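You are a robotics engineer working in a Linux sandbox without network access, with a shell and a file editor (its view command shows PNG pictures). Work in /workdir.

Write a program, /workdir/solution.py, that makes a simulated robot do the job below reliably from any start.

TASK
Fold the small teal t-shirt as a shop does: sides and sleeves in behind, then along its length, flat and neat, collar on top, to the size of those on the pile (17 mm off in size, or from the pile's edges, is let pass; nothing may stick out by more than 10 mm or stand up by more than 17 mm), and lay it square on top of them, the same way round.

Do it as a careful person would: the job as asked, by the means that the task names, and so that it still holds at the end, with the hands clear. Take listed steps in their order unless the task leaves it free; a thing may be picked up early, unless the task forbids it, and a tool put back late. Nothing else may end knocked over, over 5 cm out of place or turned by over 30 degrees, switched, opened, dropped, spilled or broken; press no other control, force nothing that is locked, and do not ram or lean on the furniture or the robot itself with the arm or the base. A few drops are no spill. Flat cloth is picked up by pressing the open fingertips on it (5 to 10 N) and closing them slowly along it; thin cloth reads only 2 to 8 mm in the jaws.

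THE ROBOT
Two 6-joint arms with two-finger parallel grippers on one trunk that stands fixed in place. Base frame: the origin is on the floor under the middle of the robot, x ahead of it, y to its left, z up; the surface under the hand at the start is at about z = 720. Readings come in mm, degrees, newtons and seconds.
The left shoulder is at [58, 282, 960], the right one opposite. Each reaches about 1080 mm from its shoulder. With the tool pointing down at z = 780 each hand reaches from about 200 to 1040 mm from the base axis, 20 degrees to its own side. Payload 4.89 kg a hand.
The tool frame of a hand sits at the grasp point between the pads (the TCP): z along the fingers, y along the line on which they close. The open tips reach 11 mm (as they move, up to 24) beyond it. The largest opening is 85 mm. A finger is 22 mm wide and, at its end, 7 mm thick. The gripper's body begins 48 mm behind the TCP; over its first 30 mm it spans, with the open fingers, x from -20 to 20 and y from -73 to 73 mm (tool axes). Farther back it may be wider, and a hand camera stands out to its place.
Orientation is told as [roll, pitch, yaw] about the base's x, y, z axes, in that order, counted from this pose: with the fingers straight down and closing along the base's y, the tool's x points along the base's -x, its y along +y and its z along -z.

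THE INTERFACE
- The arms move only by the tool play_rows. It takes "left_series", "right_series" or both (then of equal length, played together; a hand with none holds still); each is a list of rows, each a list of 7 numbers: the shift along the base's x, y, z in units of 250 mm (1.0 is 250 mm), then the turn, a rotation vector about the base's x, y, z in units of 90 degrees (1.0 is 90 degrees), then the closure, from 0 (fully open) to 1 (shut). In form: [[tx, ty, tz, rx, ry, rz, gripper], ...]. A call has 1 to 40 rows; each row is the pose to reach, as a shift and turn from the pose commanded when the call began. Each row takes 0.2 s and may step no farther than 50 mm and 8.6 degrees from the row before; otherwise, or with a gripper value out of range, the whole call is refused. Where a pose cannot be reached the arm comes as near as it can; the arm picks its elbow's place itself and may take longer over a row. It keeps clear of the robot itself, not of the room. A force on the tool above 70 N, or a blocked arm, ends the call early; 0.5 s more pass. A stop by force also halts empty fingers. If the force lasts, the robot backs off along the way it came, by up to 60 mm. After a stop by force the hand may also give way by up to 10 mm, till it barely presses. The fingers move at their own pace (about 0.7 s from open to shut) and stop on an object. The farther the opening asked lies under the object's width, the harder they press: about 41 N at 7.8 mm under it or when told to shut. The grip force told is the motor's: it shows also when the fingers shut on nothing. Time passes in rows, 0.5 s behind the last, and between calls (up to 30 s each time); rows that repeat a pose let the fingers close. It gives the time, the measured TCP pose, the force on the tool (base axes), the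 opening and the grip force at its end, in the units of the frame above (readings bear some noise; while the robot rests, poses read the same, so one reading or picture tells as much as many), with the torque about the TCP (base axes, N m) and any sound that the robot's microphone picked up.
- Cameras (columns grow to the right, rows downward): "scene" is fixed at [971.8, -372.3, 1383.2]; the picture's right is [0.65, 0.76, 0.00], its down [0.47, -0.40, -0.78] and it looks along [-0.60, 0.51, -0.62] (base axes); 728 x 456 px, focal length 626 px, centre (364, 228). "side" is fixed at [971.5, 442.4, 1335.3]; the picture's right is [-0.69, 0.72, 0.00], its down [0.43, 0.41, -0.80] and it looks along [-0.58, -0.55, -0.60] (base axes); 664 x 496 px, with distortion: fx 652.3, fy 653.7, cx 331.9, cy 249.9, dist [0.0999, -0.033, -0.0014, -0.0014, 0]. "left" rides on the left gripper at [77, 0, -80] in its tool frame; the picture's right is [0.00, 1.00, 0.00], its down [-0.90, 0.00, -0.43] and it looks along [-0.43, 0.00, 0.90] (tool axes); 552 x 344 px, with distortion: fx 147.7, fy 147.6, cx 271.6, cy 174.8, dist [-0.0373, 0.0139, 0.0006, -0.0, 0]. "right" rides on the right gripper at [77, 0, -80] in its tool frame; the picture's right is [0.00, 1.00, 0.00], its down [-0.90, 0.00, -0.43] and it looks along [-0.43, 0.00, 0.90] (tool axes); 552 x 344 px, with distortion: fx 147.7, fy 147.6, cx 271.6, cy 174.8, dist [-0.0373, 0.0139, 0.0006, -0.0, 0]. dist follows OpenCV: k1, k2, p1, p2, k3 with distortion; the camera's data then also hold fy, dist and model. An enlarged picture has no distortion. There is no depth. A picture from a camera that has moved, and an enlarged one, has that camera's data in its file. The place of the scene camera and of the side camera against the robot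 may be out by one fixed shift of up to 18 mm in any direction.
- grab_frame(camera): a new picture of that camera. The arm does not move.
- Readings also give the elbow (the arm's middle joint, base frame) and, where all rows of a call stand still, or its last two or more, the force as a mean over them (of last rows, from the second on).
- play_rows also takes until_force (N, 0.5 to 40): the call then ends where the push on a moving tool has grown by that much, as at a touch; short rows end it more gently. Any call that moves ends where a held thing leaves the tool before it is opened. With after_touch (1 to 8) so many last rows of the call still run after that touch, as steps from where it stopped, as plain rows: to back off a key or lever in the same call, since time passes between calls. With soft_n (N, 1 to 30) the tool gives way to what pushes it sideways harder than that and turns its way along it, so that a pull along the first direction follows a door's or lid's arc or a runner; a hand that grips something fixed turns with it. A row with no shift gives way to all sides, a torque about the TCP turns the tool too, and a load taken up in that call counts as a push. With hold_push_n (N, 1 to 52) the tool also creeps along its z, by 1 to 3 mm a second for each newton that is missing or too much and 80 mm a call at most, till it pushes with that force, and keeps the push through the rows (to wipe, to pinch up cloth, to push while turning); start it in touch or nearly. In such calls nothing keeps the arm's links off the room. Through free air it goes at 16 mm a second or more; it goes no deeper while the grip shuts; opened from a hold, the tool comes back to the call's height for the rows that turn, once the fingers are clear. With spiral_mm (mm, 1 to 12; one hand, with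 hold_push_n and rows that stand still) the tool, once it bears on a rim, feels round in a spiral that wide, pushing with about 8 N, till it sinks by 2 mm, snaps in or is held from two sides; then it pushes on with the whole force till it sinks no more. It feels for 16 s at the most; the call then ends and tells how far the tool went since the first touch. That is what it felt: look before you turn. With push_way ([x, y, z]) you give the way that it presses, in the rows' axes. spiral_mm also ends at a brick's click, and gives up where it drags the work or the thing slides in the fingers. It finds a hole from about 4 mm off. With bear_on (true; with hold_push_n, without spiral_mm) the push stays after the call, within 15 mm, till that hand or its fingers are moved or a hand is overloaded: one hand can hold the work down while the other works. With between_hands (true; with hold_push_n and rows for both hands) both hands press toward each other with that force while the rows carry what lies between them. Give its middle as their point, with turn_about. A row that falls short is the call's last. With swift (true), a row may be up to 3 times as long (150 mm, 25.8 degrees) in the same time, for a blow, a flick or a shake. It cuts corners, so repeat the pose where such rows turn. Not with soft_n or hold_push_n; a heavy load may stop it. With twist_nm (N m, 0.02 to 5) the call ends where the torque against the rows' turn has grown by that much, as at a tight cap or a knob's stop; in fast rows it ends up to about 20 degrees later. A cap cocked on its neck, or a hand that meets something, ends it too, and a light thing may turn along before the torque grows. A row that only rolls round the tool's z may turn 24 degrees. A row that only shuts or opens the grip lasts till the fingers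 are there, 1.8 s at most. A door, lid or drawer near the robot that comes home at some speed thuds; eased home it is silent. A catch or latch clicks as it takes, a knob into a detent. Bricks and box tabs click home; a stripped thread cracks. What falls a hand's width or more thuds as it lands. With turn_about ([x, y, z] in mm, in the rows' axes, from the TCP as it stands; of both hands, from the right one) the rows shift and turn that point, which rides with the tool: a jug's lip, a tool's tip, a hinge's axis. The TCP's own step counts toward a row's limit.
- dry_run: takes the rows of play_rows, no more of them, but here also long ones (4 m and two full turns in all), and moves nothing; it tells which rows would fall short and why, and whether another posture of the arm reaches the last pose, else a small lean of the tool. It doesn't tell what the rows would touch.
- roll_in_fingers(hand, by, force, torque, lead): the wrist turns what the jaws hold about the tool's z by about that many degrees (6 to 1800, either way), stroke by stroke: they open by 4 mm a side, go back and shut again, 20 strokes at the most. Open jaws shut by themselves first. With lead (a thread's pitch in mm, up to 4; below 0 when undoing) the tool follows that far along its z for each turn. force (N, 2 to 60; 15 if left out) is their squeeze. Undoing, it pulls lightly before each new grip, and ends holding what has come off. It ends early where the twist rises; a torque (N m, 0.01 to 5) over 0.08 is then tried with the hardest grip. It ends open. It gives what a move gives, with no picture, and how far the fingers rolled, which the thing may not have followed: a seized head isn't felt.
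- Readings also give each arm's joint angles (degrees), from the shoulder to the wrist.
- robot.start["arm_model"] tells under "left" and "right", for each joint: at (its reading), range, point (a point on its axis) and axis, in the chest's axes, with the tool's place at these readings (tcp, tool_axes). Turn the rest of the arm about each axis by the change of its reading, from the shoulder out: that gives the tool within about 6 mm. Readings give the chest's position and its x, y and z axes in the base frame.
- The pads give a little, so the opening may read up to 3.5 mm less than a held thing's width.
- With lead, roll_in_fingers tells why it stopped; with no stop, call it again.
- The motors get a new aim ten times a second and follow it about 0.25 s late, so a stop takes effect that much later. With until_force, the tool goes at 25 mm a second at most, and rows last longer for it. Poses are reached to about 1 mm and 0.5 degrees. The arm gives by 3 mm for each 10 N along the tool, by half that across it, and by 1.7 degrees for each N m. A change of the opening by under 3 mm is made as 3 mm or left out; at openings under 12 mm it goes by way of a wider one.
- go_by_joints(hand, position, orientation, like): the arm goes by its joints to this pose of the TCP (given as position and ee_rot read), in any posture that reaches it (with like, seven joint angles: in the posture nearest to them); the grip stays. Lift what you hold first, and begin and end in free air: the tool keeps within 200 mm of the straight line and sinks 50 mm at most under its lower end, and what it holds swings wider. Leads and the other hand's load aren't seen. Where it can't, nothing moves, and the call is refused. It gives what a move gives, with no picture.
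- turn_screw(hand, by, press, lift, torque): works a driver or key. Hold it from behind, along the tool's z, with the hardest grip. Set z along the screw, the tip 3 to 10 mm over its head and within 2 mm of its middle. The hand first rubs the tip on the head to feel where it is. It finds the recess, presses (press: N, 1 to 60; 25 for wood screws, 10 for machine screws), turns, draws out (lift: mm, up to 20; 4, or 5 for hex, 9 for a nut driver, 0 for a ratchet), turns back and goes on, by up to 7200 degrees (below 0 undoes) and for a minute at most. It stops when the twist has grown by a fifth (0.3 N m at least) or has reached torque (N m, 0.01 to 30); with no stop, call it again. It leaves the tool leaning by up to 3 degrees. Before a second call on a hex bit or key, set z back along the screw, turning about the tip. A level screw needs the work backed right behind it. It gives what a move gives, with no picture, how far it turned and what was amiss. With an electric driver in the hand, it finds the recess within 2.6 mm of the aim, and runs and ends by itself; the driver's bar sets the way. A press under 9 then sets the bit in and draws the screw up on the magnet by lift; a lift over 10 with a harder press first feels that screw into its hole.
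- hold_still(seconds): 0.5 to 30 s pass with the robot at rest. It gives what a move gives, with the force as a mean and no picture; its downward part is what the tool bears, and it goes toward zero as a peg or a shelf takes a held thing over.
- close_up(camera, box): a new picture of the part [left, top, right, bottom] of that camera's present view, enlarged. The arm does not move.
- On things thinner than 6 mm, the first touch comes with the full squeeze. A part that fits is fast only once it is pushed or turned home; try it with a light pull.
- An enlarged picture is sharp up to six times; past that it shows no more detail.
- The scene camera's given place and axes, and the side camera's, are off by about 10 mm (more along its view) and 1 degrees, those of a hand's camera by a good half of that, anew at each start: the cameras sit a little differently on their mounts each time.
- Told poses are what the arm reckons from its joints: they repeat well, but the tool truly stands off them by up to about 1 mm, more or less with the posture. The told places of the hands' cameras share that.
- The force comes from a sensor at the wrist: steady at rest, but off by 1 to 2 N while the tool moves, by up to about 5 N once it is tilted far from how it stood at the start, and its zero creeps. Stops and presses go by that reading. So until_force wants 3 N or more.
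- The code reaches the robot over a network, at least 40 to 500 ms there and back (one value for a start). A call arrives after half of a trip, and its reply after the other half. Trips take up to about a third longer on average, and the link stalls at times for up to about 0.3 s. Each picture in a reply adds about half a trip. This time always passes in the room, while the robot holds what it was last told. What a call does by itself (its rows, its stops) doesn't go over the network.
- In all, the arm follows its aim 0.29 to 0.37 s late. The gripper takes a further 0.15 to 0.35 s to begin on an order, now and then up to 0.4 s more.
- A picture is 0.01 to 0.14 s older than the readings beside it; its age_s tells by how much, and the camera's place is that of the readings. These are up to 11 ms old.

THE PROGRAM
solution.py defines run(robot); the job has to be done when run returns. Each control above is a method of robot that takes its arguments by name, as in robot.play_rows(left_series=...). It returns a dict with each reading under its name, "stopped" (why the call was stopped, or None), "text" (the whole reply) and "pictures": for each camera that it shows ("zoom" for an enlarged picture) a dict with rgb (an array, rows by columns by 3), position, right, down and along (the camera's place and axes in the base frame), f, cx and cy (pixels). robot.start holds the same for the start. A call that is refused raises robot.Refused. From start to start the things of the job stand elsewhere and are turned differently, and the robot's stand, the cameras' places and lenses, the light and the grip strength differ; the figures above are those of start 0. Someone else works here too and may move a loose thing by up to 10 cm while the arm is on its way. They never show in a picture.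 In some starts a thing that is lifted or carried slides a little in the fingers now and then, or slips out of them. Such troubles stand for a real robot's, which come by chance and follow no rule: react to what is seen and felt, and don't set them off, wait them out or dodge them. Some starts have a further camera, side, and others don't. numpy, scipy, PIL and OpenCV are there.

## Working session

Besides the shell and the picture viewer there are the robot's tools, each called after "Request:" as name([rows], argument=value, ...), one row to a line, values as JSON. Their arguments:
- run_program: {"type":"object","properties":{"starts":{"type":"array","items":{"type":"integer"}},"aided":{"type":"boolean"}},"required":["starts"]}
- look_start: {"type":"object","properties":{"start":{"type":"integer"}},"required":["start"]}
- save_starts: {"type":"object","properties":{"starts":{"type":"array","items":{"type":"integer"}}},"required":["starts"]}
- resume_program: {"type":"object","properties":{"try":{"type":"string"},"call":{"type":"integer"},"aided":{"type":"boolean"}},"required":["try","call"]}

Start 0 reads:
t: 0.0
left_position: [547.3, 277.3, 1067.7]
left_ee_rot: [0.0, 0.0, 0.0]
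left_force: [0.0, 0.0, 0.0]
left_moment: [0.0, 0.0, 0.0]
left_grip_width: 85.2
left_grip_force: 0.1
left_joint angles: [1.0, 0.7, 0.0, 100.4, 101.0, 90.0, 1.0]
left_elbow: [65.0, 413.0, 1384.8]
right_position: [620.9, -259.2, 1020.0]
right_ee_rot: [0.0, 0.0, 0.0]
right_force: [0.0, 0.0, 0.0]
right_moment: [0.0, 0.0, 0.0]
right_grip_width: 85.2
right_grip_force: 0.0
right_joint angles: [2.7, 12.6, 0.0, 94.1, 106.7, 90.0, 2.7]
right_elbow: [151.8, -409.0, 1375.0]
chest position: [0.1, 0.0, 959.9]
chest axes: [[1.0, 0.0, 0.0], [0.0, 1.0, 0.0], [0.0, 0.0, 1.0]]
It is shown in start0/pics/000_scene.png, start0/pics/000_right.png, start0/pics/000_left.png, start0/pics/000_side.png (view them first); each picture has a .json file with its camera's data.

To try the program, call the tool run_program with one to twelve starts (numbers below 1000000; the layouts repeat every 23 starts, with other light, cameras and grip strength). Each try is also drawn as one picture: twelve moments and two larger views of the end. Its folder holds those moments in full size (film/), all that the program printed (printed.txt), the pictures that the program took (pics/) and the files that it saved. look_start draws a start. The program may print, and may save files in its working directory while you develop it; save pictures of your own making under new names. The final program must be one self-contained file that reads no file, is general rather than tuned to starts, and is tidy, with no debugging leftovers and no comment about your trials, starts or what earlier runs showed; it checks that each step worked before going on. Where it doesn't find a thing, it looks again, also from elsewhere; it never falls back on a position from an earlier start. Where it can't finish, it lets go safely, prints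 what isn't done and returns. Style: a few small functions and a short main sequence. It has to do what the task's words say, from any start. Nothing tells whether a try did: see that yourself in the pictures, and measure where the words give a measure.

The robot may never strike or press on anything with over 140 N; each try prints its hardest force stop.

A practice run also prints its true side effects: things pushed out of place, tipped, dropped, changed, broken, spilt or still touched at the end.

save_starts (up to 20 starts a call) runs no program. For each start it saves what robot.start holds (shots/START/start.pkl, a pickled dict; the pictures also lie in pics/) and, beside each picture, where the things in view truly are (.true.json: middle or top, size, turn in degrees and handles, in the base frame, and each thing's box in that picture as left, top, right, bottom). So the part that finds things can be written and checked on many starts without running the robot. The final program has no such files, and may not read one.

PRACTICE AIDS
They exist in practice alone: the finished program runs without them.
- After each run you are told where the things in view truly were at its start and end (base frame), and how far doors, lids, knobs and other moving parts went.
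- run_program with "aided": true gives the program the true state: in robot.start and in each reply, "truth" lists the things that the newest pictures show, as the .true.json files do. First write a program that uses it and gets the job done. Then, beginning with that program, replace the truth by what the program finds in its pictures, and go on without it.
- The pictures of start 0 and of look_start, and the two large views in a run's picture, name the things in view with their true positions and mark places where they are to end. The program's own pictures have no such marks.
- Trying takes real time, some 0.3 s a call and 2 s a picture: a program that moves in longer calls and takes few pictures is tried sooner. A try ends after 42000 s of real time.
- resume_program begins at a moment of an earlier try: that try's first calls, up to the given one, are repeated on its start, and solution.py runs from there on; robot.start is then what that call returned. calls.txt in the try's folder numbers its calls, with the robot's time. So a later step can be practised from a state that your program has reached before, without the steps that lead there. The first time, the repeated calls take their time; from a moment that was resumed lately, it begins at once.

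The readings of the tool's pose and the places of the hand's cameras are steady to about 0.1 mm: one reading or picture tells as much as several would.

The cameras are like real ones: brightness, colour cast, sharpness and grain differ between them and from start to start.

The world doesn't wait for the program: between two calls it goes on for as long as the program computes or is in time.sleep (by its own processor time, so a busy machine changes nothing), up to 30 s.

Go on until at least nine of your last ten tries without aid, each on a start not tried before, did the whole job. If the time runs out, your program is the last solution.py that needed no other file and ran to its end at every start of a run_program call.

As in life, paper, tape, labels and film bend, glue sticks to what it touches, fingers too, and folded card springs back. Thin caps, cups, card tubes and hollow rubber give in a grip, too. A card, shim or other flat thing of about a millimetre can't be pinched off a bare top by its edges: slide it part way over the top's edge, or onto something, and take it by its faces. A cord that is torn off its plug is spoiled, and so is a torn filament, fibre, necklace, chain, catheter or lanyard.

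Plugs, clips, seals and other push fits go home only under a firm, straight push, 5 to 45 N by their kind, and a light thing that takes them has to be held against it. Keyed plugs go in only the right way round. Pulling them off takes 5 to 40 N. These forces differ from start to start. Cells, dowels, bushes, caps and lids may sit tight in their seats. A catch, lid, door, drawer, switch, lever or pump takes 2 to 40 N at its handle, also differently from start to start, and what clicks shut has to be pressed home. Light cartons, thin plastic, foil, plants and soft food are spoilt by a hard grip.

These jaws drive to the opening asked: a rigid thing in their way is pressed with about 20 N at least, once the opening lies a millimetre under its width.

```bash
cd /workdir; ls -laR . | head -50; cat start0/pics/*.json; nproc; python3 -c "import cv2, numpy, scipy; print(cv2.__version__, numpy.__version__, scipy.__version__)"
```

```text
.:
total 16
drwxr-xr-x  4 agent agent 4096 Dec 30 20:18 .
drwxr-xr-x 22 root  root  4096 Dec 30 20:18 ..
drwxr-xr-x  2 agent agent 4096 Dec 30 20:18 pics
drwxr-xr-x  3 agent agent 4096 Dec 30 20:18 start0

./pics:
total 8
drwxr-xr-x 2 agent agent 4096 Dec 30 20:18 .
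drwxr-xr-x 4 agent agent 4096 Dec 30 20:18 ..

./start0:
total 12
drwxr-xr-x 3 agent agent 4096 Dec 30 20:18 .
drwxr-xr-x 4 agent agent 4096 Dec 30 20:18 ..
drwxr-xr-x 2 agent agent 4096 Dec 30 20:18 pics

./start0/pics:
total 1308
drwxr-xr-x 2 agent agent   4096 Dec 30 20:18 .
drwxr-xr-x 3 agent agent   4096 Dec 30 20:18 ..
-rw-r--r-- 1 agent agent    268 Jan  1  1970 000_left.json
-rw-r--r-- 1 agent agent 230920 Jan  1  1970 000_left.png
-rw-r--r-- 1 agent agent    270 Jan  1  1970 000_right.json
-rw-r--r-- 1 agent agent 202527 Jan  1  1970 000_right.png
-rw-r--r-- 1 agent agent    195 Jan  1  1970 000_scene.json
-rw-r--r-- 1 agent agent 499204 Jan  1  1970 000_scene.png
-rw-r--r-- 1 agent agent    273 Jan  1  1970 000_side.json
-rw-r--r-- 1 agent agent 375703 Jan  1  1970 000_side.png
{"position": [470.9, 277.1, 1147.9], "right": [0.0011, 1.0, 0.001], "down": [0.9027, -0.0015, 0.4304], "along": [0.4304, 0.0003, -0.9027], "f": 147.7, "cx": 271.6, "cy": 174.8, "fy": 147.6, "dist": [-0.0373, 0.0139, 0.0006, -0.0, 0], "model": "radial", "age_s": 0.022}{"position": [544.1, -259.3, 1099.5], "right": [0.0019, 1.0, 0.0012], "down": [0.9023, -0.0023, 0.4311], "along": [0.4311, 0.0003, -0.9023], "f": 147.7, "cx": 271.6, "cy": 174.8, "fy": 147.6, "dist": [-0.0373, 0.0139, 0.0006, -0.0, 0], "model": "radial", "age_s": 0.042}{"position": [971.8, -372.3, 1383.2], "right": [0.6488, 0.761, 0.0], "down": [0.4725, -0.4029, -0.7839], "along": [-0.5965, 0.5086, -0.6209], "f": 626.4, "cx": 364.0, "cy": 228.0, "age_s": 0.032}{"position": [971.5, 442.4, 1335.3], "right": [-0.6898, 0.724, 0.0], "down": [0.4342, 0.4138, -0.8002], "along": [-0.5793, -0.552, -0.5998], "f": 652.3, "cx": 331.9, "cy": 249.9, "fy": 653.7, "dist": [0.0999, -0.033, -0.0014, -0.0014, 0], "model": "radial", "age_s": 0.021}2
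4.12.0 2.3.5 1.16.1
```

View /workdir/start0/pics/000_scene.png

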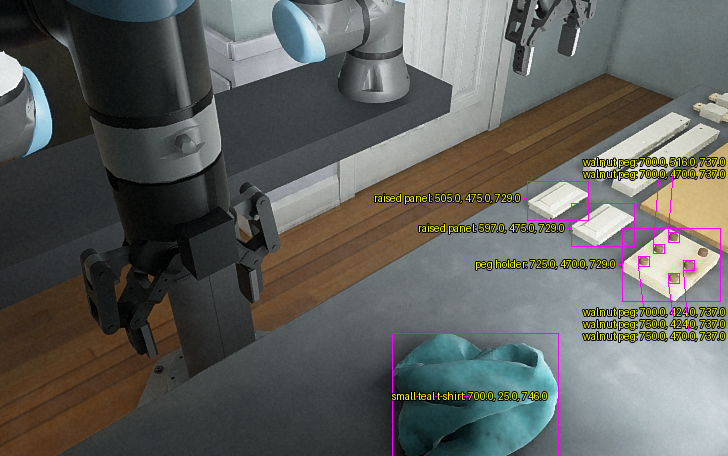

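View /workdir/start0/pics/000_side.png

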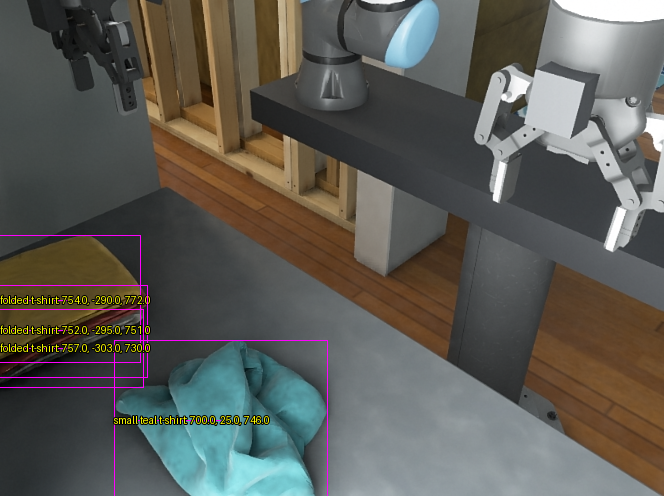

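View /workdir/start0/pics/000_left.png

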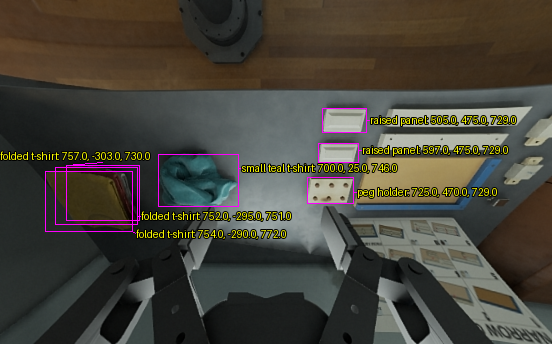

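View /workdir/start0/pics/000_right.png

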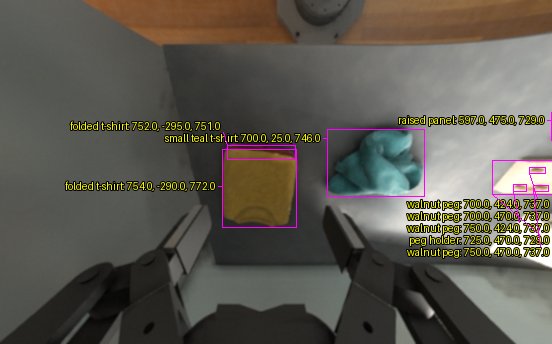

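Request:
save_starts(starts=[0,1,2,3,4,5,6,7,8,9,10,11])

```text
shots/0: start.pkl, pics/000_scene.true.json, pics/000_right.true.json, pics/000_left.true.json, pics/000_side.true.json
shots/1: start.pkl, pics/000_scene.true.json, pics/000_right.true.json, pics/000_left.true.json, pics/000_side.true.json
shots/2: start.pkl, pics/000_scene.true.json, pics/000_right.true.json, pics/000_left.true.json, pics/000_side.true.json
shots/3: start.pkl, pics/000_scene.true.json, pics/000_right.true.json, pics/000_left.true.json, pics/000_side.true.json
shots/4: start.pkl, pics/000_scene.true.json, pics/000_right.true.json, pics/000_left.true.json, pics/000_side.true.json
shots/5: start.pkl, pics/000_scene.true.json, pics/000_right.true.json, pics/000_left.true.json, pics/000_side.true.json
shots/6: start.pkl, pics/000_scene.true.json, pics/000_right.true.json, pics/000_left.true.json, pics/000_side.true.json
shots/7: start.pkl, pics/000_scene.true.json, pics/000_right.true.json, pics/000_left.true.json, pics/000_side.true.json
shots/8: start.pkl, pics/000_scene.true.json, pics/000_right.true.json, pics/000_left.true.json, pics/000_side.true.json
shots/9: start.pkl, pics/000_scene.true.json, pics/000_right.true.json, pics/000_left.true.json, pics/000_side.true.json
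shots/10: start.pkl, pics/000_scene.true.json, pics/000_right.true.json, pics/000_left.true.json, pics/000_side.true.json
shots/11: start.pkl, pics/000_scene.true.json, pics/000_right.true.json, pics/000_left.true.json, pics/000_side.true.json
```

Request:
look_start(start=1)

```text
t: 0.0
left_position: [687.9, 217.2, 986.6]
left_ee_rot: [0.0, 0.0, 0.0]
left_force: [0.0, 0.0, 0.0]
left_moment: [0.0, 0.0, 0.0]
left_grip_width: 85.2
left_grip_force: 0.0
left_joint angles: [6.2, 24.0, 0.0, 83.7, 107.7, 90.0, 6.2]
left_elbow: [231.1, 394.0, 1347.9]
right_position: [563.6, -264.7, 1011.4]
right_ee_rot: [0.0, 0.0, 0.0]
right_force: [0.0, 0.0, 0.0]
right_moment: [0.0, 0.0, 0.0]
right_grip_width: 85.2
right_grip_force: 0.1
right_joint angles: [2.4, 5.4, 0.0, 104.0, 109.3, 90.0, 2.4]
right_elbow: [99.0, -411.1, 1383.0]
chest position: [-0.0, 0.1, 960.0]
chest axes: [[1.0, 0.0, 0.0], [0.0, 1.0, 0.0], [0.0, 0.0, 1.0]]
pictures: runs/002_start1/pics/000_scene.png, runs/002_start1/pics/000_right.png, runs/002_start1/pics/000_left.png, runs/002_start1/pics/000_side.png
```

Request:
save_starts(starts=[12,13,14,15,16,17,18,19,20,21,22])

```text
shots/12: start.pkl, pics/000_scene.true.json, pics/000_right.true.json, pics/000_left.true.json, pics/000_side.true.json
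shots/13: start.pkl, pics/000_scene.true.json, pics/000_right.true.json, pics/000_left.true.json, pics/000_side.true.json
shots/14: start.pkl, pics/000_scene.true.json, pics/000_right.true.json, pics/000_left.true.json, pics/000_side.true.json
shots/15: start.pkl, pics/000_scene.true.json, pics/000_right.true.json, pics/000_left.true.json, pics/000_side.true.json
shots/16: start.pkl, pics/000_scene.true.json, pics/000_right.true.json, pics/000_left.true.json, pics/000_side.true.json
shots/17: start.pkl, pics/000_scene.true.json, pics/000_right.true.json, pics/000_left.true.json, pics/000_side.true.json
shots/18: start.pkl, pics/000_scene.true.json, pics/000_right.true.json, pics/000_left.true.json, pics/000_side.true.json
shots/19: start.pkl, pics/000_scene.true.json, pics/000_right.true.json, pics/000_left.true.json, pics/000_side.true.json
shots/20: start.pkl, pics/000_scene.true.json, pics/000_right.true.json, pics/000_left.true.json, pics/000_side.true.json
shots/21: start.pkl, pics/000_scene.true.json, pics/000_right.true.json, pics/000_left.true.json, pics/000_side.true.json
shots/22: start.pkl, pics/000_scene.true.json, pics/000_right.true.json, pics/000_left.true.json, pics/000_side.true.json
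```

```bash
cd /workdir; ls -R shots/0 runs; cat shots/0/pics/000_right.true.json; python3 -c "
import pickle
s=pickle.load(open('shots/0/start.pkl','rb'))
for k,v in s.items():
    if k=='pictures':
        for c,p in v.items(): print(c,{a:(b if a!='rgb' else b.shape) for a,b in p.items()})
    else: print(k,':',v)
"; pip list 2>/dev/null; free -g; which gcc g++ cc clang
```

```text
runs:
002_start1

runs/002_start1:
pics

runs/002_start1/pics:
000_left.json
000_left.png
000_right.json
000_right.png
000_scene.json
000_scene.png
000_side.json
000_side.png

shots/0:
pics
start.pkl

shots/0/pics:
000_left.json
000_left.png
000_left.true.json
000_right.json
000_right.png
000_right.true.json
000_scene.json
000_scene.png
000_scene.true.json
000_side.json
000_side.png
000_side.true.json
{"time_s": 0.0, "things": [{"name": "small teal t-shirt", "centre": [700.0, 25.0, 746.0], "corners": [[603.0, 90.0, 725.0], [618.0, -33.0, 751.0], [771.0, -91.0, 727.0], [764.0, 120.0, 728.0]], "top_z": 793.0, "own_corners": [[716.0, 13.0, 721.0], [699.0, 78.0, 721.0], [688.0, 119.0, 725.0], [743.0, -65.0, 721.0]], "lies_open": 0.24, "neck": [732.0, 135.0, 721.0], "box": [327, 129, 424, 196]}, {"name": "folded t-shirt", "centre": [754.0, -290.0, 772.0], "size": [189.0, 229.0, 21.0], "yaw": -97.0, "tilt": 0, "foot_top_z": [762.0, 782.0], "box": [222, 149, 296, 227]}, {"name": "folded t-shirt", "centre": [752.0, -295.0, 751.0], "size": [189.0, 229.0, 21.0], "yaw": -96.0, "tilt": 0, "foot_top_z": [738.0, 763.0], "box": [227, 145, 295, 159]}, {"name": "folded t-shirt", "centre": [757.0, -303.0, 730.0], "size": [189.0, 229.0, 21.0], "yaw": -99.0, "tilt": 0, "foot_top_z": [718.0, 742.0]}, {"name": "walnut peg", "centre": [700.0, 424.0, 737.0], "size": [14.0, 14.0, 22.0], "yaw": -90.0, "tilt": 0, "foot_top_z":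 [726.0, 748.0], "box": [529, 167, 545, 173]}, {"name": "raised panel", "centre": [505.0, 475.0, 729.0], "size": [104.0, 58.0, 19.0], "yaw": -90.0, "tilt": 0, "foot_top_z": [720.0, 739.0]}, {"name": "raised panel", "centre": [597.0, 475.0, 729.0], "size": [104.0, 58.0, 19.0], "yaw": -90.0, "tilt": 0, "foot_top_z": [720.0, 739.0], "box": [551, 112, 589, 140]}, {"name": "walnut peg", "centre": [700.0, 470.0, 737.0], "size": [14.0, 14.0, 22.0], "yaw": -90.0, "tilt": 0, "foot_top_z": [726.0, 748.0], "box": [553, 167, 571, 173]}, {"name": "walnut peg", "centre": [750.0, 424.0, 737.0], "size": [14.0, 14.0, 22.0], "yaw": -90.0, "tilt": 0, "foot_top_z": [726.0, 748.0], "box": [513, 184, 526, 191]}, {"name": "peg holder", "centre": [725.0, 470.0, 729.0], "size": [132.0, 90.0, 18.0], "yaw": -90.0, "tilt": 0, "foot_top_z": [720.0, 738.0], "box": [492, 160, 586, 194]}, {"name": "walnut peg", "centre": [750.0, 470.0, 737.0], "size": [14.0, 14.0, 22.0], "yaw": -90.0, "tilt": 0, "foot_top_z": [726.0, 748.0], "box": [533, 185, 548, 191]}, {"name": "walnut peg", "centre": [700.0, 516.0, 737.0], "size": [14.0, 14.0, 22.0], "yaw": -90.0, "tilt": 0, "foot_top_z": [726.0, 748.0]}]}stopped : None
text : t: 0.0
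left_position: [547.3, 277.3, 1067.7]
left_ee_rot: [0.0, 0.0, 0.0]
left_force: [0.0, 0.0, 0.0]
left_moment: [0.0, 0.0, 0.0]
left_grip_width: 85.2
left_grip_force: 0.1
left_joint angles: [1.0, 0.7, 0.0, 100.4, 101.0, 90.0, 1.0]
left_elbow: [65.0, 413.0, 1384.8]
right_position: [620.9, -259.2, 1020.0]
right_ee_rot: [0.0, 0.0, 0.0]
right_force: [0.0, 0.0, 0.0]
right_moment: [0.0, 0.0, 0.0]
right_grip_width: 85.2
right_grip_force: 0.0
right_joint angles: [2.7, 12.6, 0.0, 94.1, 106.7, 90.0, 2.7]
right_elbow: [151.8, -409.0, 1375.0]
chest position: [0.1, 0.0, 959.9]
chest axes: [[1.0, 0.0, 0.0], [0.0, 1.0, 0.0], [0.0, 0.0, 1.0]]
t : 0.0
left_position : [547.3, 277.3, 1067.7]
left_ee_rot : [0.0, 0.0, 0.0]
left_force : [0.0, 0.0, 0.0]
left_moment : [0.0, 0.0, 0.0]
left_grip_width : 85.2
left_grip_force : 0.1
left_joint angles : [1.0, 0.7, 0.0, 100.4, 101.0, 90.0, 1.0]
left_elbow : [65.0, 413.0, 1384.8]
right_position : [620.9, -259.2, 1020.0]
right_ee_rot : [0.0, 0.0, 0.0]
right_force : [0.0, 0.0, 0.0]
right_moment : [0.0, 0.0, 0.0]
right_grip_width : 85.2
right_grip_force : 0.0
right_joint angles : [2.7, 12.6, 0.0, 94.1, 106.7, 90.0, 2.7]
right_elbow : [151.8, -409.0, 1375.0]
chest position : [0.1, 0.0, 959.9]
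chest axes : [[1.0, 0.0, 0.0], [0.0, 1.0, 0.0], [0.0, 0.0, 1.0]]
scene {'position': array([ 971.8, -372.3, 1383.2]), 'right': array([0.6488, 0.761 , 0.    ]), 'down': array([ 0.4725, -0.4029, -0.7839]), 'along': array([-0.5965,  0.5086, -0.6209]), 'f': 626.4, 'cx': 364.0, 'cy': 228.0, 'age_s': 0.032, 'rgb': (456, 728, 3)}
right {'position': array([ 544.1, -259.3, 1099.5]), 'right': array([0.0019, 1.    , 0.0012]), 'down': array([ 0.9023, -0.0023,  0.4311]), 'along': array([ 4.311e-01,  3.000e-04, -9.023e-01]), 'f': 147.7, 'cx': 271.6, 'cy': 174.8, 'fy': 147.6, 'dist': array([-0.0373,  0.0139,  0.0006, -0.    ,  0.    ]), 'model': 'radial', 'age_s': 0.042, 'rgb': (344, 552, 3)}
left {'position': array([ 470.9,  277.1, 1147.9]), 'right': array([0.0011, 1.    , 0.001 ]), 'down': array([ 0.9027, -0.0015,  0.4304]), 'along': array([ 4.304e-01,  3.000e-04, -9.027e-01]), 'f': 147.7, 'cx': 271.6, 'cy': 174.8, 'fy': 147.6, 'dist': array([-0.0373,  0.0139,  0.0006, -0.    ,  0.    ]), 'model': 'radial', 'age_s': 0.022, 'rgb': (344, 552, 3)}
side {'position': array([ 971.5,  442.4, 1335.3]), 'right': array([-0.6898,  0.724 ,  0.    ]), 'down': array([ 0.4342,  0.4138, -0.8002]), 'along': array([-0.5793, -0.552 , -0.5998]), 'f': 652.3, 'cx': 331.9, 'cy': 249.9, 'fy': 653.7, 'dist': array([ 0.0999, -0.033 , -0.0014, -0.0014,  0.    ]), 'model': 'radial', 'age_s': 0.021, 'rgb': (496, 664, 3)}
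arm_model : {'left': {'at': [1.03, 0.69, 0.0, 100.38, 101.03, 89.99, 1.04], 'range': [[-170.0, 170.0], [-95.0, 112.0], [0.0, 0.0], [2.0, 164.0], [-66.0, 273.0], [-170.0, 170.0], [-175.0, 175.0]], 'point': [[60.0, 420.0, 0.0], [57.5, 282.0, 0.0], [57.5, 282.0, 0.0], [65.0, 412.9, 425.0], [449.6, 406.0, 349.7], [447.4, 279.0, 349.7], [547.3, 277.2, 249.6]], 'axis': [[0.0, 0.0, -1.0], [0.0179, 0.9998, 0.0], [0.0, 0.0, 0.0], [0.0179, 0.9998, 0.0], [-0.0179, -0.9998, 0.0], [0.9998, -0.0179, -0.0007], [0.0007, 0.0001, 1.0]], 'slides': [False, False, False, False, False, False, False], 'tcp': [547.2, 277.2, 107.6], 'tool_axes': [[-1.0, -0.0003, 0.0007], [-0.0003, 1.0, -0.0001], [-0.0007, -0.0001, -1.0]]}, 'right': {'at': [2.73, 12.56, 0.0, 94.15, 106.72, 90.0, 2.74], 'range': [[-170.0, 170.0], [-95.0, 112.0], [0.0, 0.0], [2.0, 164.0], [-66.0, 273.0], [-170.0, 170.0], [-175.0, 175.0]], 'point': [[60.0, -420.0, 0.0], [53.4, -282.2, 0.0], [53.4, -282.2, 0.0], [152.0, -408.6, 414.8], [527.0, -390.7, 302.1], [521.0, -263.9, 302.1], [620.9, -259.1, 202.1]], 'axis': [[0.0, 0.0, 1.0], [-0.0476, 0.9989, 0.0], [0.0, 0.0, 0.0], [-0.0476, 0.9989, 0.0], [0.0476, -0.9989, 0.0], [-0.9989, -0.0476, -0.0002], [0.0002, -0.0001, -1.0]], 'slides': [False, False, False, False, False, False, False], 'tcp': [620.9, -259.1, 60.1], 'tool_axes': [[-1.0, 0.0001, -0.0002], [0.0001, 1.0, -0.0001], [0.0002, -0.0001, -1.0]]}}
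               total        used        free      shared  buff/cache   available
Mem:               3           0           3           0           0           3
Swap:              0           0           0which: no gcc in (/usr/local/sbin:/usr/local/bin:/usr/sbin:/usr/bin:/sbin:/bin)
which: no g++ in (/usr/local/sbin:/usr/local/bin:/usr/sbin:/usr/bin:/sbin:/bin)
which: no cc in (/usr/local/sbin:/usr/local/bin:/usr/sbin:/usr/bin:/sbin:/bin)
which: no clang in (/usr/local/sbin:/usr/local/bin:/usr/sbin:/usr/bin:/sbin:/bin)
```

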